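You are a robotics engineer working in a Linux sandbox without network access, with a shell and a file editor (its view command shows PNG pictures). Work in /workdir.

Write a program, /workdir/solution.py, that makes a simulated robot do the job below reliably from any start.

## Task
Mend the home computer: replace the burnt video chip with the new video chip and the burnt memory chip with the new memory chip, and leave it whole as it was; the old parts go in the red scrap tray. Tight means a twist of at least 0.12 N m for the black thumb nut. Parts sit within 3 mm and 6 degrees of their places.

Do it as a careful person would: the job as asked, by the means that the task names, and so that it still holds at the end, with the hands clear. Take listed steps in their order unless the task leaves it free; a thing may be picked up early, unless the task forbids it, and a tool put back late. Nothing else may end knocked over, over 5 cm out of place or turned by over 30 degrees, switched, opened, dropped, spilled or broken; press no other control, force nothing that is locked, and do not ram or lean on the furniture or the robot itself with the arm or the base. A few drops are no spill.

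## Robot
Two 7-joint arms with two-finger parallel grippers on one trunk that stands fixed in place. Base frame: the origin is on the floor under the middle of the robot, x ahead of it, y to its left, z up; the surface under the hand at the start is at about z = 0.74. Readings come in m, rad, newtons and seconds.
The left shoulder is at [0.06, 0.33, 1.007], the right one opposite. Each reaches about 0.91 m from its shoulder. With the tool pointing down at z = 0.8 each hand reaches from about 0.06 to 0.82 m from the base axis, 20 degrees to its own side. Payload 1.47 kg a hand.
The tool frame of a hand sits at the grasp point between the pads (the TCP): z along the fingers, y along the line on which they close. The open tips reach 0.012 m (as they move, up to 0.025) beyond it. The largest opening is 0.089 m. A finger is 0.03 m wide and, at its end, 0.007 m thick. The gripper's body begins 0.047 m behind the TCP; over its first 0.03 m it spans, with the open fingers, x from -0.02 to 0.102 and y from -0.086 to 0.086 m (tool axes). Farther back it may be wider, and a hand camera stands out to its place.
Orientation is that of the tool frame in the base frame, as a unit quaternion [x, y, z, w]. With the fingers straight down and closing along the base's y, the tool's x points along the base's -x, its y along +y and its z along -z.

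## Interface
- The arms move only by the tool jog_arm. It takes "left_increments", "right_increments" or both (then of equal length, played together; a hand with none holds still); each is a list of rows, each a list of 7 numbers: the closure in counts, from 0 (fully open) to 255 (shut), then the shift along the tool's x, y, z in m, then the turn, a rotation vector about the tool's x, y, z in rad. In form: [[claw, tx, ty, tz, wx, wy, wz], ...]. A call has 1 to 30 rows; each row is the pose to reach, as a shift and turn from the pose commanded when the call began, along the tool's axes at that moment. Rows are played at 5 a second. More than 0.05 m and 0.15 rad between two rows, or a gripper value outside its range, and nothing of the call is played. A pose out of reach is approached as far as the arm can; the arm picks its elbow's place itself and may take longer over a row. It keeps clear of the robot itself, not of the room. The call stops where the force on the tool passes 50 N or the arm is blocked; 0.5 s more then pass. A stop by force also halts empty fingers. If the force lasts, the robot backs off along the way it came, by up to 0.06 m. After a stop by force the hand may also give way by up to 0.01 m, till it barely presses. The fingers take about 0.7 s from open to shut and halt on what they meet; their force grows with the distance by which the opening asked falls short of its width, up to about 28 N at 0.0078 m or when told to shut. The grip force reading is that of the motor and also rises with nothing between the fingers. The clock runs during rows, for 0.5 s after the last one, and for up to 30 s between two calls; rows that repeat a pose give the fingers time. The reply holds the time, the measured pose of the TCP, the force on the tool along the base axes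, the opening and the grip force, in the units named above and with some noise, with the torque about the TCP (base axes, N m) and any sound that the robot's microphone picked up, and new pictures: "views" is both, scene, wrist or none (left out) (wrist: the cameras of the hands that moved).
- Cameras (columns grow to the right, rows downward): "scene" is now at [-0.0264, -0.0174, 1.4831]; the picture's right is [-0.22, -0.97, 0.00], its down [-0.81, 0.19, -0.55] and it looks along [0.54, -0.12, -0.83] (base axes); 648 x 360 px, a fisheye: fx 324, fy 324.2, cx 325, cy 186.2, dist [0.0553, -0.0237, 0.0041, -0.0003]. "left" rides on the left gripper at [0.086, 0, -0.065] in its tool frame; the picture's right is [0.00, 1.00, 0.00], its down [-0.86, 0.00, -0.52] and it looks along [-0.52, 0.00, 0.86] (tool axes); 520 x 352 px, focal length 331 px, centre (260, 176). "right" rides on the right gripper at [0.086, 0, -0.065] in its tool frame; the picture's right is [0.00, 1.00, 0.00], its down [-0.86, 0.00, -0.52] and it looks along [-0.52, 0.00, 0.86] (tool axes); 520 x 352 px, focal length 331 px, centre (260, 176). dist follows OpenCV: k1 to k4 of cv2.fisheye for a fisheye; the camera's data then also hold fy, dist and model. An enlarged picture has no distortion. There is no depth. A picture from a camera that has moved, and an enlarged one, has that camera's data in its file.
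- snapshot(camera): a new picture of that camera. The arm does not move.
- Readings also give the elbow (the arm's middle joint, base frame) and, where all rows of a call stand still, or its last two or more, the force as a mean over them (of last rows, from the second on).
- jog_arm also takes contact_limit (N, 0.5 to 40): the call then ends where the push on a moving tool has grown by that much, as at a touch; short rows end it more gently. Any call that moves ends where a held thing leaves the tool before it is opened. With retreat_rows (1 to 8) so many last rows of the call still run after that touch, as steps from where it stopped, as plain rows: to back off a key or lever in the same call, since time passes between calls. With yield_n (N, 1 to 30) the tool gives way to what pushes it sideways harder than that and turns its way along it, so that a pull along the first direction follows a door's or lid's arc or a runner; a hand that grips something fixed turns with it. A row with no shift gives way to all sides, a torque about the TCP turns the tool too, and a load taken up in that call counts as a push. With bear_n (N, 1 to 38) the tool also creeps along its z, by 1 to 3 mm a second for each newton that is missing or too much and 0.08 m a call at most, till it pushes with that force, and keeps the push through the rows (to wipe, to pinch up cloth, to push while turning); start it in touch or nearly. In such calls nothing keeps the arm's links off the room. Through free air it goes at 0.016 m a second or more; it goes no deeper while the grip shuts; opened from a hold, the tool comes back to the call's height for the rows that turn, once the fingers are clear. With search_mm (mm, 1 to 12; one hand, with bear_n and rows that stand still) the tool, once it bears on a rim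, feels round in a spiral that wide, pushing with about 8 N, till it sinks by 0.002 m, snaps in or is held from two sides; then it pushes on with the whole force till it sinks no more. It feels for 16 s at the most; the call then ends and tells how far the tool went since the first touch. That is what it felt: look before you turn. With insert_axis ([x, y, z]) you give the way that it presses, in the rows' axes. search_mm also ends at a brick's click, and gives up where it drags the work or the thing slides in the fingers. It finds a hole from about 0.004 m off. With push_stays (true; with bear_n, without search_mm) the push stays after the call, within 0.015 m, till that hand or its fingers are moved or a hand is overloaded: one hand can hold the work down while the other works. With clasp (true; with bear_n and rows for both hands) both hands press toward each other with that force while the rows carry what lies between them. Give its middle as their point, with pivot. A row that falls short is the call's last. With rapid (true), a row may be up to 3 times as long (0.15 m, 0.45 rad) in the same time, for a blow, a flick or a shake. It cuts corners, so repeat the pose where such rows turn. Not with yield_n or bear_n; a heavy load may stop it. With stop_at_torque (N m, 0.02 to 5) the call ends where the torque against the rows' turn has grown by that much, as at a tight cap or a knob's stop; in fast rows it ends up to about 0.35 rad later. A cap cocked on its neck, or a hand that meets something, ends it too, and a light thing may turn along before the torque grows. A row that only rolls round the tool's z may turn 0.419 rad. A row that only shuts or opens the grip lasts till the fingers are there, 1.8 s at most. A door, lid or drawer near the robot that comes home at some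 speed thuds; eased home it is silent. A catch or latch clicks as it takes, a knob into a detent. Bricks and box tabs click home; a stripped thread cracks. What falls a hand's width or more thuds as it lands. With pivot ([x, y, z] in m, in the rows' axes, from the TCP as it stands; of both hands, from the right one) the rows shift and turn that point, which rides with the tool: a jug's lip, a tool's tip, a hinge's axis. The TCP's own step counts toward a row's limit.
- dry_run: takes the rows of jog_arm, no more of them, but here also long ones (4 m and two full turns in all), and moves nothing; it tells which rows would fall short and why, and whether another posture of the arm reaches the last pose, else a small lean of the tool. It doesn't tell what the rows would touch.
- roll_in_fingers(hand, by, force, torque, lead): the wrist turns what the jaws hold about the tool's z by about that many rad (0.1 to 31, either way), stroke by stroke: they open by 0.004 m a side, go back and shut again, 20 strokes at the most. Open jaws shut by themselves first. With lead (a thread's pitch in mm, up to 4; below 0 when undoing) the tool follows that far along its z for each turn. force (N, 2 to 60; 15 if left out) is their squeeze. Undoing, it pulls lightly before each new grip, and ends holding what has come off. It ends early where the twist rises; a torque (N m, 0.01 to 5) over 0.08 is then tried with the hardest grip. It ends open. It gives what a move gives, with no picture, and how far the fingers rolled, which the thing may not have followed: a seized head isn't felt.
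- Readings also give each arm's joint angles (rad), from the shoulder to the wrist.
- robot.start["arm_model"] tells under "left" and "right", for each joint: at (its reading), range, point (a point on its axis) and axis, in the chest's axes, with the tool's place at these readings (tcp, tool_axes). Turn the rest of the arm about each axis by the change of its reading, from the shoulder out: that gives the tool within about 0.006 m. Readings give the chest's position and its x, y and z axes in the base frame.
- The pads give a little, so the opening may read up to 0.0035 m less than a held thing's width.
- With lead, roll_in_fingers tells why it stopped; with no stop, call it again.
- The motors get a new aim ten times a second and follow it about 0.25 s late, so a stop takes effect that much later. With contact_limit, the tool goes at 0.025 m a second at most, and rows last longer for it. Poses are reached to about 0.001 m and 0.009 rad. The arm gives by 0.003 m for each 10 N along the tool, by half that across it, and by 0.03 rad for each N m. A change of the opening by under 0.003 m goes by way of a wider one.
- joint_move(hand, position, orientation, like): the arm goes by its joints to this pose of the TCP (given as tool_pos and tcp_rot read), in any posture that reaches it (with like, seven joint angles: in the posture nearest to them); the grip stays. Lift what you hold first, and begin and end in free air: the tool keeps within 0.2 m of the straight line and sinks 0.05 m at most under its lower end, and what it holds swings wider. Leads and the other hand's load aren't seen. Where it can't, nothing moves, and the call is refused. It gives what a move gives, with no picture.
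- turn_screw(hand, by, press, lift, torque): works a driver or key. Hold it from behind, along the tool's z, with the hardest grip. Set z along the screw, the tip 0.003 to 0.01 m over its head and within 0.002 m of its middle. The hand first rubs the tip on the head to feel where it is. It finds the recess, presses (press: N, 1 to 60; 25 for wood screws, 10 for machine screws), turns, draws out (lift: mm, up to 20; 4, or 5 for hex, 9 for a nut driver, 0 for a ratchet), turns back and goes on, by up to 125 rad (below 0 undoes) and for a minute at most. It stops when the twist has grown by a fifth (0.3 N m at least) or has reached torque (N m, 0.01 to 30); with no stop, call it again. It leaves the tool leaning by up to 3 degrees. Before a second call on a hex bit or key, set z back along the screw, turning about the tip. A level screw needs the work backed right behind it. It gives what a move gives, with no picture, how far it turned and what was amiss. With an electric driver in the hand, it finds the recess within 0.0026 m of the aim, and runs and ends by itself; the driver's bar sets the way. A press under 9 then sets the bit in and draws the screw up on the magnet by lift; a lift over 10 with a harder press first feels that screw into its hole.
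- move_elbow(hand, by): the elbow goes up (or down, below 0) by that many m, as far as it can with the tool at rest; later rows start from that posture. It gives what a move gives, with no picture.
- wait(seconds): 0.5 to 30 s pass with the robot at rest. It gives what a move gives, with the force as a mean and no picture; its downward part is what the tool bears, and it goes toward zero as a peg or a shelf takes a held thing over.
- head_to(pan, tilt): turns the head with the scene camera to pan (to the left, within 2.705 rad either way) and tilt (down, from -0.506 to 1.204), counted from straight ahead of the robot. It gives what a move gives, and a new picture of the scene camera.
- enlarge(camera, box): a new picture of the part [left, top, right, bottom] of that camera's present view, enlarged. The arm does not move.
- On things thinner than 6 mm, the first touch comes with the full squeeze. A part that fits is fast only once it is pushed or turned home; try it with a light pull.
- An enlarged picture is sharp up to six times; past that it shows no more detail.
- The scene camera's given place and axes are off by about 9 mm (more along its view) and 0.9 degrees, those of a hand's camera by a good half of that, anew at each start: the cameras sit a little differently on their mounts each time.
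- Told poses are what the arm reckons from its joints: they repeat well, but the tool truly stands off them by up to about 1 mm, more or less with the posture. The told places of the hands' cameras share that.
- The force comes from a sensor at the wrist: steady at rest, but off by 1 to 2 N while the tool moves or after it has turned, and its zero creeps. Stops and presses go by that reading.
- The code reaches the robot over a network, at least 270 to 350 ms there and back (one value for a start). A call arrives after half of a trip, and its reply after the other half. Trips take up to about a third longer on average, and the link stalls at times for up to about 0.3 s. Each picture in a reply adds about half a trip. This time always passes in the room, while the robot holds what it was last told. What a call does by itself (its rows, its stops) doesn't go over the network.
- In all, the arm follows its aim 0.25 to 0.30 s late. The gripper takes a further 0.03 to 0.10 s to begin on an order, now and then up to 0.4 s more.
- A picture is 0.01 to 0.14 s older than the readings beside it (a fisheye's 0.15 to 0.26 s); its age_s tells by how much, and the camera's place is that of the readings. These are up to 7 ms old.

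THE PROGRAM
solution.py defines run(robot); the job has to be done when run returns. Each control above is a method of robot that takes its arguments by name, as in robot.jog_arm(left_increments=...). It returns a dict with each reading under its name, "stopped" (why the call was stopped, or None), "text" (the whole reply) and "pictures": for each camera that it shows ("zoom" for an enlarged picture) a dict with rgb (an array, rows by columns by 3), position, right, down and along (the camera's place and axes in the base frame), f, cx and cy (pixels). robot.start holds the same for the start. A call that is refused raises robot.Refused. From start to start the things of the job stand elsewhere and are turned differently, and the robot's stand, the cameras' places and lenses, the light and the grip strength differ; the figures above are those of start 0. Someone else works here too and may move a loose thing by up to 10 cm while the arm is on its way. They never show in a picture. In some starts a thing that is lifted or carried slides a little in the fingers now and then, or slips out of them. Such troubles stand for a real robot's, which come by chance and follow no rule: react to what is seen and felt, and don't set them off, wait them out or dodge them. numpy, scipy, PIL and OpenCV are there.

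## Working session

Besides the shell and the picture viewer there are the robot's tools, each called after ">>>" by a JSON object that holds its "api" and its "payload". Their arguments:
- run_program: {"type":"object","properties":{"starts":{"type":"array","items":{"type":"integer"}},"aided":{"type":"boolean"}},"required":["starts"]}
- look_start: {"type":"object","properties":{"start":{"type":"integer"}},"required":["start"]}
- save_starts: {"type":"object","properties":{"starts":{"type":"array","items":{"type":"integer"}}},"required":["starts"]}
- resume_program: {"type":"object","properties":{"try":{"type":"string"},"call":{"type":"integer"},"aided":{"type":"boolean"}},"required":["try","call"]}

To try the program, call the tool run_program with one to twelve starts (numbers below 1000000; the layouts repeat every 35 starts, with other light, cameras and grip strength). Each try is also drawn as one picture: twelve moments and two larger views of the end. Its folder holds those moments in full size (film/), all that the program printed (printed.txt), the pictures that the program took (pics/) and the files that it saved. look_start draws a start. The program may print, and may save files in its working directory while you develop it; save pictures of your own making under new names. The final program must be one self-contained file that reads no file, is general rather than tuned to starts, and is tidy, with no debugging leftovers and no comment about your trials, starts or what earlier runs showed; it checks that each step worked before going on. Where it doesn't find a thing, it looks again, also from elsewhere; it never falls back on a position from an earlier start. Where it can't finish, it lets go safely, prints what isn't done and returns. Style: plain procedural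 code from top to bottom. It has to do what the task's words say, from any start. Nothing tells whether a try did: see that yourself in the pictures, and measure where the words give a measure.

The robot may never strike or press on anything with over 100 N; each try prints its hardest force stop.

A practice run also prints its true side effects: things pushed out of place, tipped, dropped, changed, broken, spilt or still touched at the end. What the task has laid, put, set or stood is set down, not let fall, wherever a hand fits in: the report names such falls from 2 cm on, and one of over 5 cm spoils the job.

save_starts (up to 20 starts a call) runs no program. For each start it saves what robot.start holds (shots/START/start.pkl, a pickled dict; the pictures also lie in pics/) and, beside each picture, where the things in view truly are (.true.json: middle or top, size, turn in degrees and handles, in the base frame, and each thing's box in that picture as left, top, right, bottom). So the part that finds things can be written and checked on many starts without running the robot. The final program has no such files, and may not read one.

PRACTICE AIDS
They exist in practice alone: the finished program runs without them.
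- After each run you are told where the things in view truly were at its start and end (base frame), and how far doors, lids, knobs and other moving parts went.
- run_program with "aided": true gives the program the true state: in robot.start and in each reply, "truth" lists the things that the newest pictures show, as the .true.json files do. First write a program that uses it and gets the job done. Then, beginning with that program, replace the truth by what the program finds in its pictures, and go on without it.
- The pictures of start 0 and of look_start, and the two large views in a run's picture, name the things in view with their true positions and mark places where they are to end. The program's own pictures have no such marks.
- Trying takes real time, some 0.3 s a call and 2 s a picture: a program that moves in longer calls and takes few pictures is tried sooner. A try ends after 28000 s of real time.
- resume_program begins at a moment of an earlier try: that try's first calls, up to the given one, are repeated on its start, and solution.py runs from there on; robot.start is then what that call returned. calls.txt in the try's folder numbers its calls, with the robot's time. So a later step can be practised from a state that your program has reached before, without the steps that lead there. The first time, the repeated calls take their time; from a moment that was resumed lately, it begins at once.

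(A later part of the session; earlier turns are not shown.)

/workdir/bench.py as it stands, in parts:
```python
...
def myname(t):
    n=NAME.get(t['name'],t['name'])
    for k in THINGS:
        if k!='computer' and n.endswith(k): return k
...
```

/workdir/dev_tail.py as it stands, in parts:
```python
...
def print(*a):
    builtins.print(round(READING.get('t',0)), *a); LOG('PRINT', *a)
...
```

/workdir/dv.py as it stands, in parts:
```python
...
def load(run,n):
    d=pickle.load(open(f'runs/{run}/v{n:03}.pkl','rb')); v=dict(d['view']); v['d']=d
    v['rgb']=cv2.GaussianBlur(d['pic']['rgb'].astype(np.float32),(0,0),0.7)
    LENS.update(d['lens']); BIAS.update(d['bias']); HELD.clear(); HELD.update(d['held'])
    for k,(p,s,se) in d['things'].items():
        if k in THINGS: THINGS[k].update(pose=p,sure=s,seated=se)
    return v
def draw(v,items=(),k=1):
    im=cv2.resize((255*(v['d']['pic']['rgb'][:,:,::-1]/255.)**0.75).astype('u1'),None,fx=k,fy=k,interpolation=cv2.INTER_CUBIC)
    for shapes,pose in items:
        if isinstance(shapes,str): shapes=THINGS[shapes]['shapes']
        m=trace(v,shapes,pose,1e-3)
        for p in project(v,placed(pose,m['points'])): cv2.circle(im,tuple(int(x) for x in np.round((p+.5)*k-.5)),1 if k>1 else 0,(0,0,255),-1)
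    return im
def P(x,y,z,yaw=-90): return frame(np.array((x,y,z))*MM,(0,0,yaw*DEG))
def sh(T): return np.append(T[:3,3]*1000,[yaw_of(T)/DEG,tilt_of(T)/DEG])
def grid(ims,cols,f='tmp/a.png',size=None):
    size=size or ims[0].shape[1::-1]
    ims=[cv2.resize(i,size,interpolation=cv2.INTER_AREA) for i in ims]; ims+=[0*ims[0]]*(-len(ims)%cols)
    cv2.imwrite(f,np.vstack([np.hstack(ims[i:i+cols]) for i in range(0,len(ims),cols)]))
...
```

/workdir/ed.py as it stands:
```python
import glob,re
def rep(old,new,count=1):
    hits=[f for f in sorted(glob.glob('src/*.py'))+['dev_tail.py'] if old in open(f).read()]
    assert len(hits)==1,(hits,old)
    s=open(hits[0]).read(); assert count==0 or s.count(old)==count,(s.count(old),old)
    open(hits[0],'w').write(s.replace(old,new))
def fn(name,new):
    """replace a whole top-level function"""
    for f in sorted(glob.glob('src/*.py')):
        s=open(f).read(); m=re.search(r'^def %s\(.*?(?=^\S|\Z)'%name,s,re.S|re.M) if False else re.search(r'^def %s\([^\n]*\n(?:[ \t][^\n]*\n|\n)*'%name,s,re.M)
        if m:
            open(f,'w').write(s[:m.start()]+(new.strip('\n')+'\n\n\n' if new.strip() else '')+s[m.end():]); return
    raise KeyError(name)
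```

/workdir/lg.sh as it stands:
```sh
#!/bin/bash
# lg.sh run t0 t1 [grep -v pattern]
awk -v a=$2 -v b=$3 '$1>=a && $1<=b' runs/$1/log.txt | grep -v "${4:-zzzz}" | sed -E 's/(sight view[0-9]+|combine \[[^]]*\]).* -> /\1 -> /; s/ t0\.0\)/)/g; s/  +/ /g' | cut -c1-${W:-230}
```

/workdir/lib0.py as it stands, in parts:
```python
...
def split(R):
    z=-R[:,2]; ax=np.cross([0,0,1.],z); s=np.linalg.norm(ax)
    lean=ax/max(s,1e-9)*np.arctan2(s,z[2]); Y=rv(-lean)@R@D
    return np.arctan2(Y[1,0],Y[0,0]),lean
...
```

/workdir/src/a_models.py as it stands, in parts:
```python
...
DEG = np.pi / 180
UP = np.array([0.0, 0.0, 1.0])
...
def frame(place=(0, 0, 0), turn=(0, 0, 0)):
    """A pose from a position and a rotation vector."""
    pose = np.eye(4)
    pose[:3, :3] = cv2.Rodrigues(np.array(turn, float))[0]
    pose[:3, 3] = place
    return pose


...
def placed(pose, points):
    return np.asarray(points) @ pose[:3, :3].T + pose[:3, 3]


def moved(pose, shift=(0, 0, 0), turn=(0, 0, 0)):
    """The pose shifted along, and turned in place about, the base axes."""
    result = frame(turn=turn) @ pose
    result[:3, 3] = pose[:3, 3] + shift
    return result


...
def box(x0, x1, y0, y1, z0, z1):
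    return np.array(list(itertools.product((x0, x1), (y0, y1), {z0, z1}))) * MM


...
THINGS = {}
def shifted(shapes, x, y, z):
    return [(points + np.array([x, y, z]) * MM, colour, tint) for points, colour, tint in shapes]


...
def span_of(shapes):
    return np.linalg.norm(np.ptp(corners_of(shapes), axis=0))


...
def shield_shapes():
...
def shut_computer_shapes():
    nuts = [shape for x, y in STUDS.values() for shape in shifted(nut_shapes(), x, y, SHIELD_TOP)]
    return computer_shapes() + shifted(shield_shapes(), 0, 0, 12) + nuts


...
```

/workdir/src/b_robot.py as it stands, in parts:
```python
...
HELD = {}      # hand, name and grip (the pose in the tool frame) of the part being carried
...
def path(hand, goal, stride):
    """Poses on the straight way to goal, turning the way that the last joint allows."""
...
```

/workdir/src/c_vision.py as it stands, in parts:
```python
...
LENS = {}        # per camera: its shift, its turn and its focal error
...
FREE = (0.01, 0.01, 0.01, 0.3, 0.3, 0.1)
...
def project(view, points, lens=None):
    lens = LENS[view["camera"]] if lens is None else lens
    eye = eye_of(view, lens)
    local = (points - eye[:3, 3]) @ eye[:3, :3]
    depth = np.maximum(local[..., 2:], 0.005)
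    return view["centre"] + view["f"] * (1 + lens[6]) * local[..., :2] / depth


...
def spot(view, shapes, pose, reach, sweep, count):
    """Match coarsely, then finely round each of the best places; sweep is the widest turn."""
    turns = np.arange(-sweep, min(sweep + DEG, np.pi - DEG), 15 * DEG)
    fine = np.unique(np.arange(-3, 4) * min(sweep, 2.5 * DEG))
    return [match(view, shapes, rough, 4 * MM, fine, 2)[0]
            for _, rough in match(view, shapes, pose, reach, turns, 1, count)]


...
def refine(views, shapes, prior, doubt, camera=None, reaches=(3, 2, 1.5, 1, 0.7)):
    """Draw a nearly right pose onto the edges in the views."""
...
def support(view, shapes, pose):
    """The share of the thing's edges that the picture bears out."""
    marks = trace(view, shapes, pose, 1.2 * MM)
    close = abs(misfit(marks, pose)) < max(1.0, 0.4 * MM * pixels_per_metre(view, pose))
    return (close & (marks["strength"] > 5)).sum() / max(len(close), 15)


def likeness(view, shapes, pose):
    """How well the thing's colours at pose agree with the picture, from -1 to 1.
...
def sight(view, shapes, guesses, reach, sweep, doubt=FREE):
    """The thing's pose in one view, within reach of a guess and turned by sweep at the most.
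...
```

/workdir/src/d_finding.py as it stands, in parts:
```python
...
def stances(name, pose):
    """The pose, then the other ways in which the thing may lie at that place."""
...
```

```bash
cd /workdir && for s in 9 33 14 20; do echo == $s; grep -m7 "sight\|PRINT\|calibrate .*->" runs/013_start$s/log.txt | sed -E 's/ +/ /g; s/\[\.\.\]//' | cut -c1-170; done; cat tab.py | head -30; cat bench.py | head -40; cat tmp/b2.py
```

```text
== 9
 20.2 sight view5  [(613.7 -19.2 740.0 y-90.0 t0.0)] 0.0400 0.2618 -> (605.8 -14.6 742.1 y-101.8 t4.2) sup 0.18 like 0.27 
 20.2 PRINT Setback: the left hand does not see the computer
 40.1 sight view9  [(613.7 -19.2 740.0 y-90.0 t0.0)] 0.0400 0.2618 -> (605.6 -13.7 741.4 y-102.0 t4.2) sup 0.19 like 0.27 
 40.1 PRINT Setback: the left hand does not see the computer
 59.4 sight view13  [(613.7 -19.2 740.0 y-90.0 t0.0)] 0.0400 0.2618 -> (604.7 -13.0 740.3 y-103.3 t2.6) sup 0.20 like 0.24 
 59.4 PRINT Setback: the left hand does not see the computer
 78.4 sight view17  [(613.7 -19.2 740.0 y-90.0 t0.0)] 0.0400 0.2618 -> (604.1 -15.7 742.7 y-103.5 t1.7) sup 0.19 like 0.17 
== 33
 20.1 sight view5  [(697.9 123.7 740.0 y-90.0 t0.0)] 0.0400 0.2618 -> (669.3 111.2 731.4 y-89.7 t0.5) sup 0.93 like 0.60 
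 32.5 sight view6  [(669.3 111.2 740.0 y-89.7 t0.0)] 0.0400 0.2618 -> (672.1 112.8 732.0 y-89.7 t0.5) sup 0.94 like 0.74 
 38.1 sight view7  [(669.3 111.2 740.0 y-89.7 t0.0)] 0.0400 0.2618 -> (667.8 110.6 731.1 y-89.7 t0.4) sup 0.95 like 0.59 cpu1.8
 44.5 sight view8  [(669.3 111.2 740.0 y-89.7 t0.0)] 0.0400 0.2618 -> (665.4 110.3 731.7 y-96.4 t2.7) sup 0.29 like 0.53 
 44.5 PRINT Setback: the right hand does not see the computer
 64.0 sight view12  [(697.9 123.7 740.0 y-90.0 t0.0)] 0.0400 0.2618 -> (669.0 111.3 730.7 y-89.8 t0.5) sup 0.94 like 0.60 
 76.3 sight view13  [(669.0 111.3 740.0 y-89.8 t0.0)] 0.0400 0.2618 -> (671.7 112.6 731.7 y-89.7 t0.5) sup 0.94 like 0.74 
== 14
 19.0 sight view5  [(614.6 -11.3 740.0 y-90.0 t0.0)] 0.0400 0.2618 -> (617.5 21.9 743.0 y-90.2 t0.6) sup 0.96 like 0.51 
 29.2 sight view6  [(617.5 21.9 740.0 y-90.2 t0.0)] 0.0400 0.2618 -> (619.1 20.3 741.9 y-90.2 t0.6) sup 0.96 like 0.67 
 33.1 sight view7  [(617.5 21.9 740.0 y-90.2 t0.0)] 0.0400 0.2618 -> (617.1 22.0 741.5 y-90.2 t0.6) sup 0.99 like 0.73 
 38.3 sight view8  [(617.5 21.9 740.0 y-90.2 t0.0)] 0.0400 0.2618 -> (610.8 21.1 741.2 y-90.3 t0.7) sup 0.95 like 0.63 
 44.0 sight view9  [(617.5 21.9 740.0 y-90.2 t0.0)] 0.0400 0.2618 -> (610.0 14.6 741.2 y-90.2 t0.6) sup 0.96 like 0.71 
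 44.0 calibrate left -> (614.7 17.5 740.0 y-90.1 t0.0) [ 0.6 -4.1 -1.2 2.6 9.3 2.3 2.2] bias [ 0. 0. -1.3] T[[615 18 777] y-90.0 t0 z[0.752, 0.801]] 
 56.7 sight view10  [(614.7 17.5 740.0 y-90.1 t0.0)] 0.0400 0.2618 -> (613.9 16.4 747.5 y-90.2 t0.2) sup 0.93 like 0.62 
== 20
 20.0 sight view5  [(615.7 126.8 740.0 y-90.0 t0.0)] 0.0400 0.2618 -> (614.1 119.5 741.1 y-90.0 t0.3) sup 0.94 like 0.60 
 30.5 sight view6  [(614.1 119.5 740.0 y-90.0 t0.0)] 0.0400 0.2618 -> (614.1 118.8 740.5 y-90.0 t0.1) sup 0.97 like 0.78 
 34.5 sight view7  [(614.1 119.5 740.0 y-90.0 t0.0)] 0.0400 0.2618 -> (614.5 119.4 740.6 y-90.1 t0.3) sup 0.97 like 0.65 
 40.8 sight view8  [(614.1 119.5 740.0 y-90.0 t0.0)] 0.0400 0.2618 -> (615.9 119.8 740.5 y-90.1 t0.3) sup 0.97 like 0.58 
 46.5 sight view9  [(614.1 119.5 740.0 y-90.0 t0.0)] 0.0400 0.2618 -> (616.7 118.3 740.8 y-90.0 t0.0) sup 0.96 like 0.63 
 46.5 calibrate right -> (615.5 118.5 740.0 y-90.0 t0.0) [ 0.7 0. 0.9 -2.1 2.3 -0.4 -1.4] bias [ 0. 0. -0.5] T[[615 118 777] y-90.0 t0 z[0.752, 0.801]] 
 57.7 sight view10  [(615.5 118.5 740.0 y-90.0 t0.0)] 0.0400 0.2618 -> (614.1 124.0 734.2 y-89.6 t0.7) sup 0.95 like 0.47 
import json,glob,pickle
for i in range(40):
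    d={}
    for f in glob.glob(f'shots/{i}/pics/*.true.json'):
        for t in json.load(open(f))['things']:
            d[(t['name'],tuple(t.get('centre',t.get('top'))))]=t
    s=pickle.load(open(f'shots/{i}/start.pkl','rb'))
    out=[]
    for n in ['tin shield','new video chip','new memory chip','scrap']:
        for (a,c),t in d.items():
            if a==n: out.append(f"{n[:5] if n[:3]!='new' else n[4:7]} {c[0]:.3f} {c[1]:6.3f} {c[2]:.3f} y{t['yaw']:5.0f} t{t.get('tilt',0):3}")
    print(f'{i:2}',' | '.join(out), s['chest position'][2], sorted(set(a for a,c in d)-{'tin shield','new video chip','new memory chip','scrap','sound chip','system chip','black thumb nut','control panel','panel rest'}))
# offline bench of recognition: cases = (run, view, name, true pose)
exec(open('dv.py').read())
NAME={'tin shield':'shield','black thumb nut':'near nut','red scrap tray':'scrap tray'}
def myname(t):
    n=NAME.get(t['name'],t['name'])
    for k in THINGS:
        if k!='computer' and n.endswith(k): return k
def make_cases(runs):
    out=[]
    for run in runs:
        for f in sorted(glob.glob(f'runs/{run}/v*.pkl')):
            n=int(f[-7:-4]); 
            if n<2: continue
            try: v=load(run,n)
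            except Exception as e: continue
            if v['camera']!='scene' and not LENS[v['camera']].any(): continue
            for t in v['d']['truth'] or []:
                k=myname(t) if 'centre' in t and 'goal' not in t['name'] else None
                if not k or t.get('tilt',0)>3: continue
                p=frame((*t['centre'][:2],t['foot_top_z'][0]),UP*t['yaw']*DEG)
                px=project(v,placed(p,THINGS[k]['bounds'])); h,w=v['clear'].shape
                if not ((px>-5).all() and (px<[w+5,h+5]).all()): continue
                held=bool(HELD) and apart(v.get('tool',frame())@HELD['grip'],p)<0.015
                out.append((run,n,k,p,v['camera'],pixels_per_metre(v,p)*MM,held))
    return out
if __name__=='__main__':
    cases=make_cases([os.path.basename(d) for a in sys.argv[1:] for d in sorted(glob.glob(f'runs/{a}*'))])
    pickle.dump(cases,open('tmp/cases.pkl','wb'))
    import collections
    print(collections.Counter((c[2],'scene' if c[4]=='scene' else 'held' if c[6] else 'near' if c[5]>2 else 'far') for c in cases))
exec(open('bench.py').read().split("if __name__")[0])
import collections,random
cv2.setNumThreads(1)
for a in sys.argv[1:]: exec(a)
cases=pickle.load(open('tmp/cases.pkl','rb')); random.seed(2); random.shuffle(cases); rs=np.random.RandomState(0)
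res=collections.defaultdict(list); names=[k for k in THINGS if k not in('computer','far left nut','far right nut')]
for run,n,k,p,cam,ppm,held in cases:
    if cam=='scene' or (ppm<2 and k not in('shield','scrap tray','chip pad')): continue
    if FALSE:
        k=random.choice([x for x in names if not any(c[:3]==(run,n,x) for c in cases)])
    if len(res[k])>=9: continue
    v=load(run,n); s=THINGS[k]['shapes']
    if not FALSE and support(v,s,refine([v],s,p,FLAT))<0.6: continue
    g=frame(p[:3,3]+[*rs.uniform(-.02,.02,2),0],UP*rs.uniform(-3,3)); t=time.time()
    q=sight(v,s,[g],0.03,0 if 'nut' in k else np.pi)
    bad=apart(p,q)>0.003 or ('nut' not in k and abs(np.sin(yaw_of(p)-yaw_of(q)))>0.06 and k!='chip pad') or ('chip' in k[-4:] and angle_between(p,q)>0.2)
    res[k].append('%d,%d%s'%(100*support(v,s,q),100*likeness(v,s,q),'X(%s,%d)'%(run[9:],n) if (quality(v,s,q)>0.62 if FALSE else bad) else ''))
for k in sorted(res):
    if res[k]: print(k,' '.join(res[k]))
```

```bash
cd /workdir && cat > tmp/b3.py <<'E'
exec(open('dv.py').read())
cv2.setNumThreads(1)
cases=[]
for d in sorted(glob.glob('runs/01[2-9]_*')):
    run=os.path.basename(d); seen=set()
    for n in range(5,16):
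        try: v=load(run,n)
        except Exception: continue
        if v['camera']=='scene' or LENS[v['camera']].any(): continue
        t=[t for t in v['d']['truth'] or [] if t['name']=='tin shield' and 'centre' in t]
        if t: cases.append((run,n,frame((*t[0]['centre'][:2],0.74),UP*-90*DEG)))
def correlation2(ground,valid,image,weights):
    def summed(layer,kernel): return cv2.filter2D(layer,-1,kernel)
    ground=ground*valid[...,None]; valid=valid.astype(np.float32)
    image[...,0]-=(weights*image)[...,0].sum()/weights[...,0].sum()
    total=summed(ground[...,0],weights[...,0]); mean=total/(summed(valid,weights[...,0])+1e-3)
    fit=sum(summed(ground[...,c],(weights*image)[...,c]) for c in range(3))-mean*summed(valid,(weights*image)[...,0])
    energy=summed(ground[...,0]**2,weights[...,0])-mean*total+summed((ground[...,1:]**2).sum(axis=2),weights[...,1])
    return 2*fit/(energy+(weights*image**2).sum())
mode=sys.argv[1]
if 'm' in mode:
    _fa=from_above
    def from_above(*a):
        r=_fa(*a); globals()['VAL']=r[1]; return r
    def correlation(g,i,w): return correlation2(g,VAL,i,w)
shapes=shut_computer_shapes(); sh1=shifted(shield_shapes(),0,0,12)
rs=np.random.RandomState(0); bad=[]; t0=time.time()
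for run,n,p in cases:
    v=load(run,n); g=moved(p,(*rs.uniform(-.03,.03,2),0),UP*rs.uniform(-4,4)*DEG)
    q=sight(v,sh1 if 's' in mode else shapes,[g],0.04,15*DEG)
    q=refine([v],shapes,q,FREE)
    if support(v,shapes,q)<0.87: bad.append((run[9:],n,round(support(v,shapes,q),2)))
print(mode,len(cases),len(bad),round(time.time()-t0),bad[:14])
E
(python3 tmp/b3.py s; python3 tmp/b3.py x) & (python3 tmp/b3.py sm; python3 tmp/b3.py m); wait
```

```text
s 149 18 144 [('12', 7, np.float64(0.76)), ('12', 13, np.float64(0.44)), ('17', 6, np.float64(0.78)), ('17', 12, np.float64(0.74)), ('17', 14, np.float64(0.34)), ('6', 13, np.float64(0.72)), ('0', 13, np.float64(0.84)), ('11', 11, np.float64(0.37)), ('11', 13, np.float64(0.31)), ('15', 7, np.float64(0.8)), ('15', 9, np.float64(0.5)), ('19', 13, np.float64(0.42)), ('2', 9, np.float64(0.81)), ('20', 9, np.float64(0.43))]
sm 149 21 163 [('12', 7, np.float64(0.76)), ('12', 13, np.float64(0.44)), ('17', 6, np.float64(0.78)), ('17', 12, np.float64(0.74)), ('17', 14, np.float64(0.34)), ('6', 13, np.float64(0.72)), ('0', 13, np.float64(0.84)), ('11', 11, np.float64(0.37)), ('11', 12, np.float64(0.71)), ('11', 13, np.float64(0.81)), ('15', 7, np.float64(0.8)), ('19', 13, np.float64(0.42)), ('2', 9, np.float64(0.84)), ('20', 7, np.float64(0.77))]
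x 149 35 201 [('12', 7, np.float64(0.26)), ('12', 13, np.float64(0.09)), ('17', 5, np.float64(0.2)), ('17', 13, np.float64(0.3)), ('17', 14, np.float64(0.15)), ('24', 7, np.float64(0.16)), ('24', 8, np.float64(0.07)), ('24', 14, np.float64(0.14)), ('6', 8, np.float64(0.05)), ('6', 13, np.float64(0.31)), ('6', 14, np.float64(0.37)), ('0', 7, np.float64(0.27)), ('0', 13, np.float64(0.09)), ('11', 5, np.float64(0.34))]
m 149 31 208 [('12', 7, np.float64(0.26)), ('12', 8, np.float64(0.27)), ('12', 12, np.float64(0.1)), ('17', 5, np.float64(0.14)), ('17', 13, np.float64(0.26)), ('17', 14, np.float64(0.14)), ('6', 13, np.float64(0.3)), ('6', 14, np.float64(0.37)), ('11', 5, np.float64(0.34)), ('11', 11, np.float64(0.33)), ('14', 13, np.float64(0.27)), ('15', 9, np.float64(0.1)), ('15', 12, np.float64(0.11)), ('19', 12, np.float64(0.29))]
```

```bash
cd /workdir && python3 - <<'E'
exec(open('ed.py').read())
rep('''    turns = np.arange(-sweep, min(sweep + DEG, np.pi - DEG), 15 * DEG)
''','''    turns = np.arange(-sweep, min(sweep + DEG, np.pi - DEG), (15 if span_of(shapes) < 0.17 else 5) * DEG)
''')
s=open('tmp/b3.py').read()
s=s.replace("q=refine([v],shapes,q,FREE)","q=sight(v,shapes,[q,g],0.04,15*DEG)").replace("round(support(v,shapes,q),2)","int(100*support(v,shapes,q))")
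open('tmp/b3.py','w').write(s)
E
python3 tmp/b3.py s & python3 tmp/b3.py sm; wait
```

```text
s 149 4 304 [('12', 7, 26), ('2', 9, 81), ('33', 7, 67), ('33', 14, 28)]
sm 149 3 344 [('12', 7, 26), ('2', 9, 82), ('33', 14, 31)]
```

```bash
cd /workdir && cat > tmp/q.py <<'E'
exec(open('dv.py').read())
ims=[]
for run,n in (('013_start5',19),('013_start5',20),('013_start5',18),('013_start5',30),('013_start5',7),('013_start5',9)):
    v=load(run,n); c=THINGS['computer']['pose']
    if n<16: 
        c=sight(v,shut_computer_shapes(),[c],0.02,0.1)
    im=draw(v,[])
    for b,col in ((box(-82,152,-76,76,18,18),(0,0,255)),(box(-86,156,-80,80,18,18),(255,0,0))):
        pts=placed(c,b[[0,1,3,2,0]]); pts=np.vstack([np.linspace(a,e,200) for a,e in zip(pts,pts[1:])])
        for p in project(v,pts): cv2.circle(im,tuple(int(round(x)) for x in np.clip(p,-999,9999)),0,col,-1)
    ims.append(im)
grid(ims,3,size=(520,352))
v=load('013_start5',30); s=THINGS['near nut']['shapes']
g=P(652.4,-170.3,745.2,137.5)@frame(turn=(54*DEG,0,0))
for st in stances('near nut',g):
    for sc,p in spot(v,s,st,0.03,np.pi,2):
        q=refine([v],s,p,FREE); print(round(sc,2),sh(p),sh(q),round(support(v,s,q),2),round(likeness(v,s,q),2))
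E
python3 tmp/q.py; ./lg.sh 013_start5 424 437 | cut -c1-150
```

```text
0.45 [ 653.74 -168.8   745.2   145.     54.  ] [ 650.91 -172.52  742.11  141.85   63.11] 0.32 0.45
0.25 [ 636.49 -133.26  745.2   -25.     54.  ] [ 636.06 -130.27  752.23  -18.01   50.18] 0.19 0.18
0.33 [ 634.43 -181.78  740.02  172.5     0.  ] [ 637.46 -184.53  739.34  170.78   13.81] 0.25 0.25
0.35 [ 655.42 -168.91  740.02 -177.5     0.  ] [ 656.31 -166.62  735.02 -179.01   16.19] 0.23 0.4
0.24 [ 655.42 -167.56  756.02  175.    180.  ] [ 656.32 -173.31  746.09  175.33  172.26] 0.37 0.24
0.22 [ 632.4  -132.36  756.02 -180.    180.  ] [ 634.36 -128.47  767.12 -179.22  171.86] 0.19 0.23
0.35 [ 625.75 -138.45  750.02   90.     90.  ] [ 626.53 -136.04  756.41   90.09   95.73] 0.37 0.34
0.28 [ 665.15 -158.63  750.02  -52.5    90.  ] [ 664.62 -160.68  748.47  -54.58   92.64] 0.46 0.34
 424.0 sight view28 -> (649.9 -170.6 746.0 y136.0 t71.1) sup 0.37 like 0.44 
 424.0 examine far right nut (654.5 -158.8 740.0 y48.3) False -> None T[[ 659 -165 749] y-79.0 t57 z[0.734, 0.765]] T[[517 -94 791] y-90.0 t0 z[0.783,
 428.7 candidates [view29] far right nut True -> [(652.4 -170.3 745.2 y137.5 t54.0) (670.6 -331.2 745.2 y-62.5 t54.0)] cpu4.5
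 436.6 sight view30 -> (650.2 -174.4 739.7 y134.1 t60.5) sup 0.42 like 0.39 
 436.6 examine far right nut (652.4 -170.3 745.2 y137.5 t54.0) -> None T[[ 659 -165 749] y-79.0 t57 z[0.734, 0.765]] T[[517 -94 791] y-90.0 t0 z[0.783
```

View /workdir/tmp/a.png

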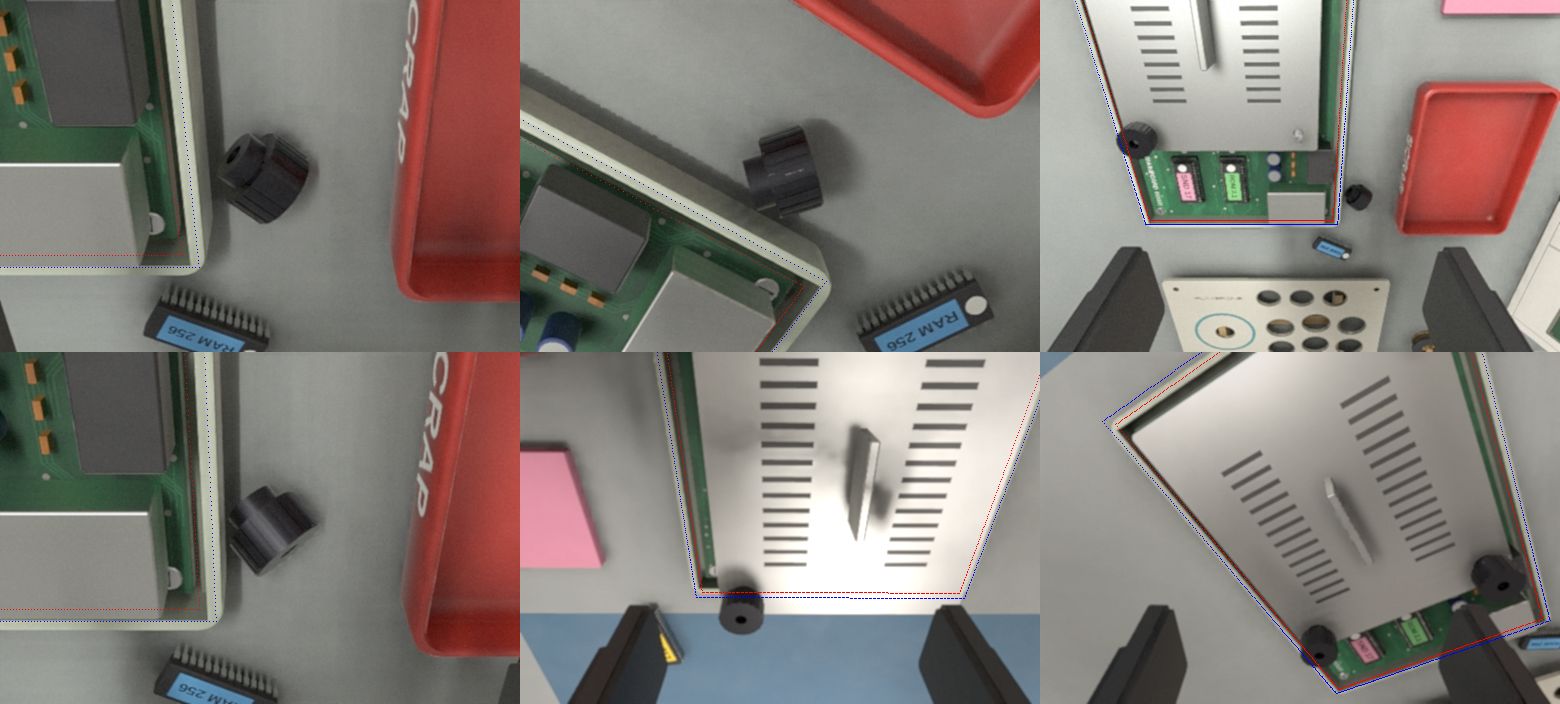

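```bash
cd /workdir && cat > tmp/held.py <<'E'
exec(open('bench.py').read().split("if __name__")[0])
for d in [d for a in sys.argv[1:] for d in sorted(glob.glob(f'runs/{a}*'))]:
    run=os.path.basename(d); out=[]
    for f in sorted(glob.glob(d+'/v*.pkl')):
        n=int(f[-7:-4])
        try: v=load(run,n)
        except Exception: continue
        if not HELD or v['camera']!=HELD['hand']: continue
        name=HELD['name']; T=THINGS[name]
        exp=placed(v['tool']@HELD['grip'],T['bounds'].mean(axis=0))
        ts=[t for t in v['d']['truth'] or [] if 'centre' in t and 'goal' not in t['name'] and myname(t) and (myname(t)==name or 'nut' in name and 'nut' in t['name']) and np.linalg.norm(t['centre']-exp)<0.03]
        if ts:
            e=(ts[0]['centre']-exp)@v['tool'][:3,:3]*1000
            out.append('%d%s(%.0f %.0f %.0f t%d)'%(n,name.split()[-1][:2],*e,ts[0].get('tilt',0)))
    if out: print(run,' '.join(out).replace('-0','0'))
E
python3 tmp/held.py 01
```

```text
012_start12 36ch(0 -1 0 t34) 37ch(1 0 0 t28) 44ch(-1 0 1 t0) 47si(0 0 -1 t0) 51ch(0 0 1 t35) 56ch(0 0 0 t0) 59bo(-1 1 1 t0) 62sh(0 0 0 t0) 77sh(0 1 0 t0) 80nu(0 -1 0 t0) 81nu(3 0 -3 t2)
012_start17 27ch(1 0 1 t0)
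012_start24 27ch(0 -2 1 t0)
012_start6 33ch(2 0 0 t0)
013_start11 23ch(0 0 1 t29)
013_start15 23ch(0 0 1 t32) 33ch(-1 1 1 t0) 36si(-1 -1 -1 t1) 37si(0 5 -1 t1) 40si(1 1 -1 t1) 44ch(0 0 2 t32) 49ch(0 0 1 t1) 53bo(-1 0 -1 t1) 56sh(0 1 0 t0) 59nu(-1 -1 -1 t0) 62nu(-1 1 -1 t2) 65nu(-1 -1 0 t1)
013_start19 23ch(-1 0 1 t6)
013_start2 23ch(-1 1 0 t11)
013_start20 35ch(0 -1 0 t14)
013_start21 23ch(0 0 0 t44) 35ch(0 0 0 t0) 38si(0 0 0 t0) 47ch(0 -1 -2 t23) 54ch(0 -1 1 t1) 58bo(0 1 4 t2) 61bo(0 1 -1 t0) 64sh(-1 0 0 t0) 67nu(0 1 0 t1) 70nu(0 -1 -1 t1) 71nu(-3 -1 2 t2) 74nu(1 0 -1 t1)
013_start23 23ch(1 -1 0 t22) 24ch(0 0 0 t16) 34ch(0 1 1 t1) 40si(3 1 -5 t0) 41si(3 5 -2 t1) 44si(2 0 -1 t0) 45si(2 5 -1 t1) 48si(-1 0 -5 t1) 49si(2 5 -1 t1) 52si(-1 1 -4 t1) 53si(1 4 -1 t1) 56si(1 0 -1 t0) 57si(2 5 -1 t1) 60si(-1 1 -4 t1) 61si(2 5 -2 t1) 64si(0 0 -1 t0) 65si(2 5 -1 t1) 68si(0 -1 -1 t0) 69si(1 5 -1 t1)
```

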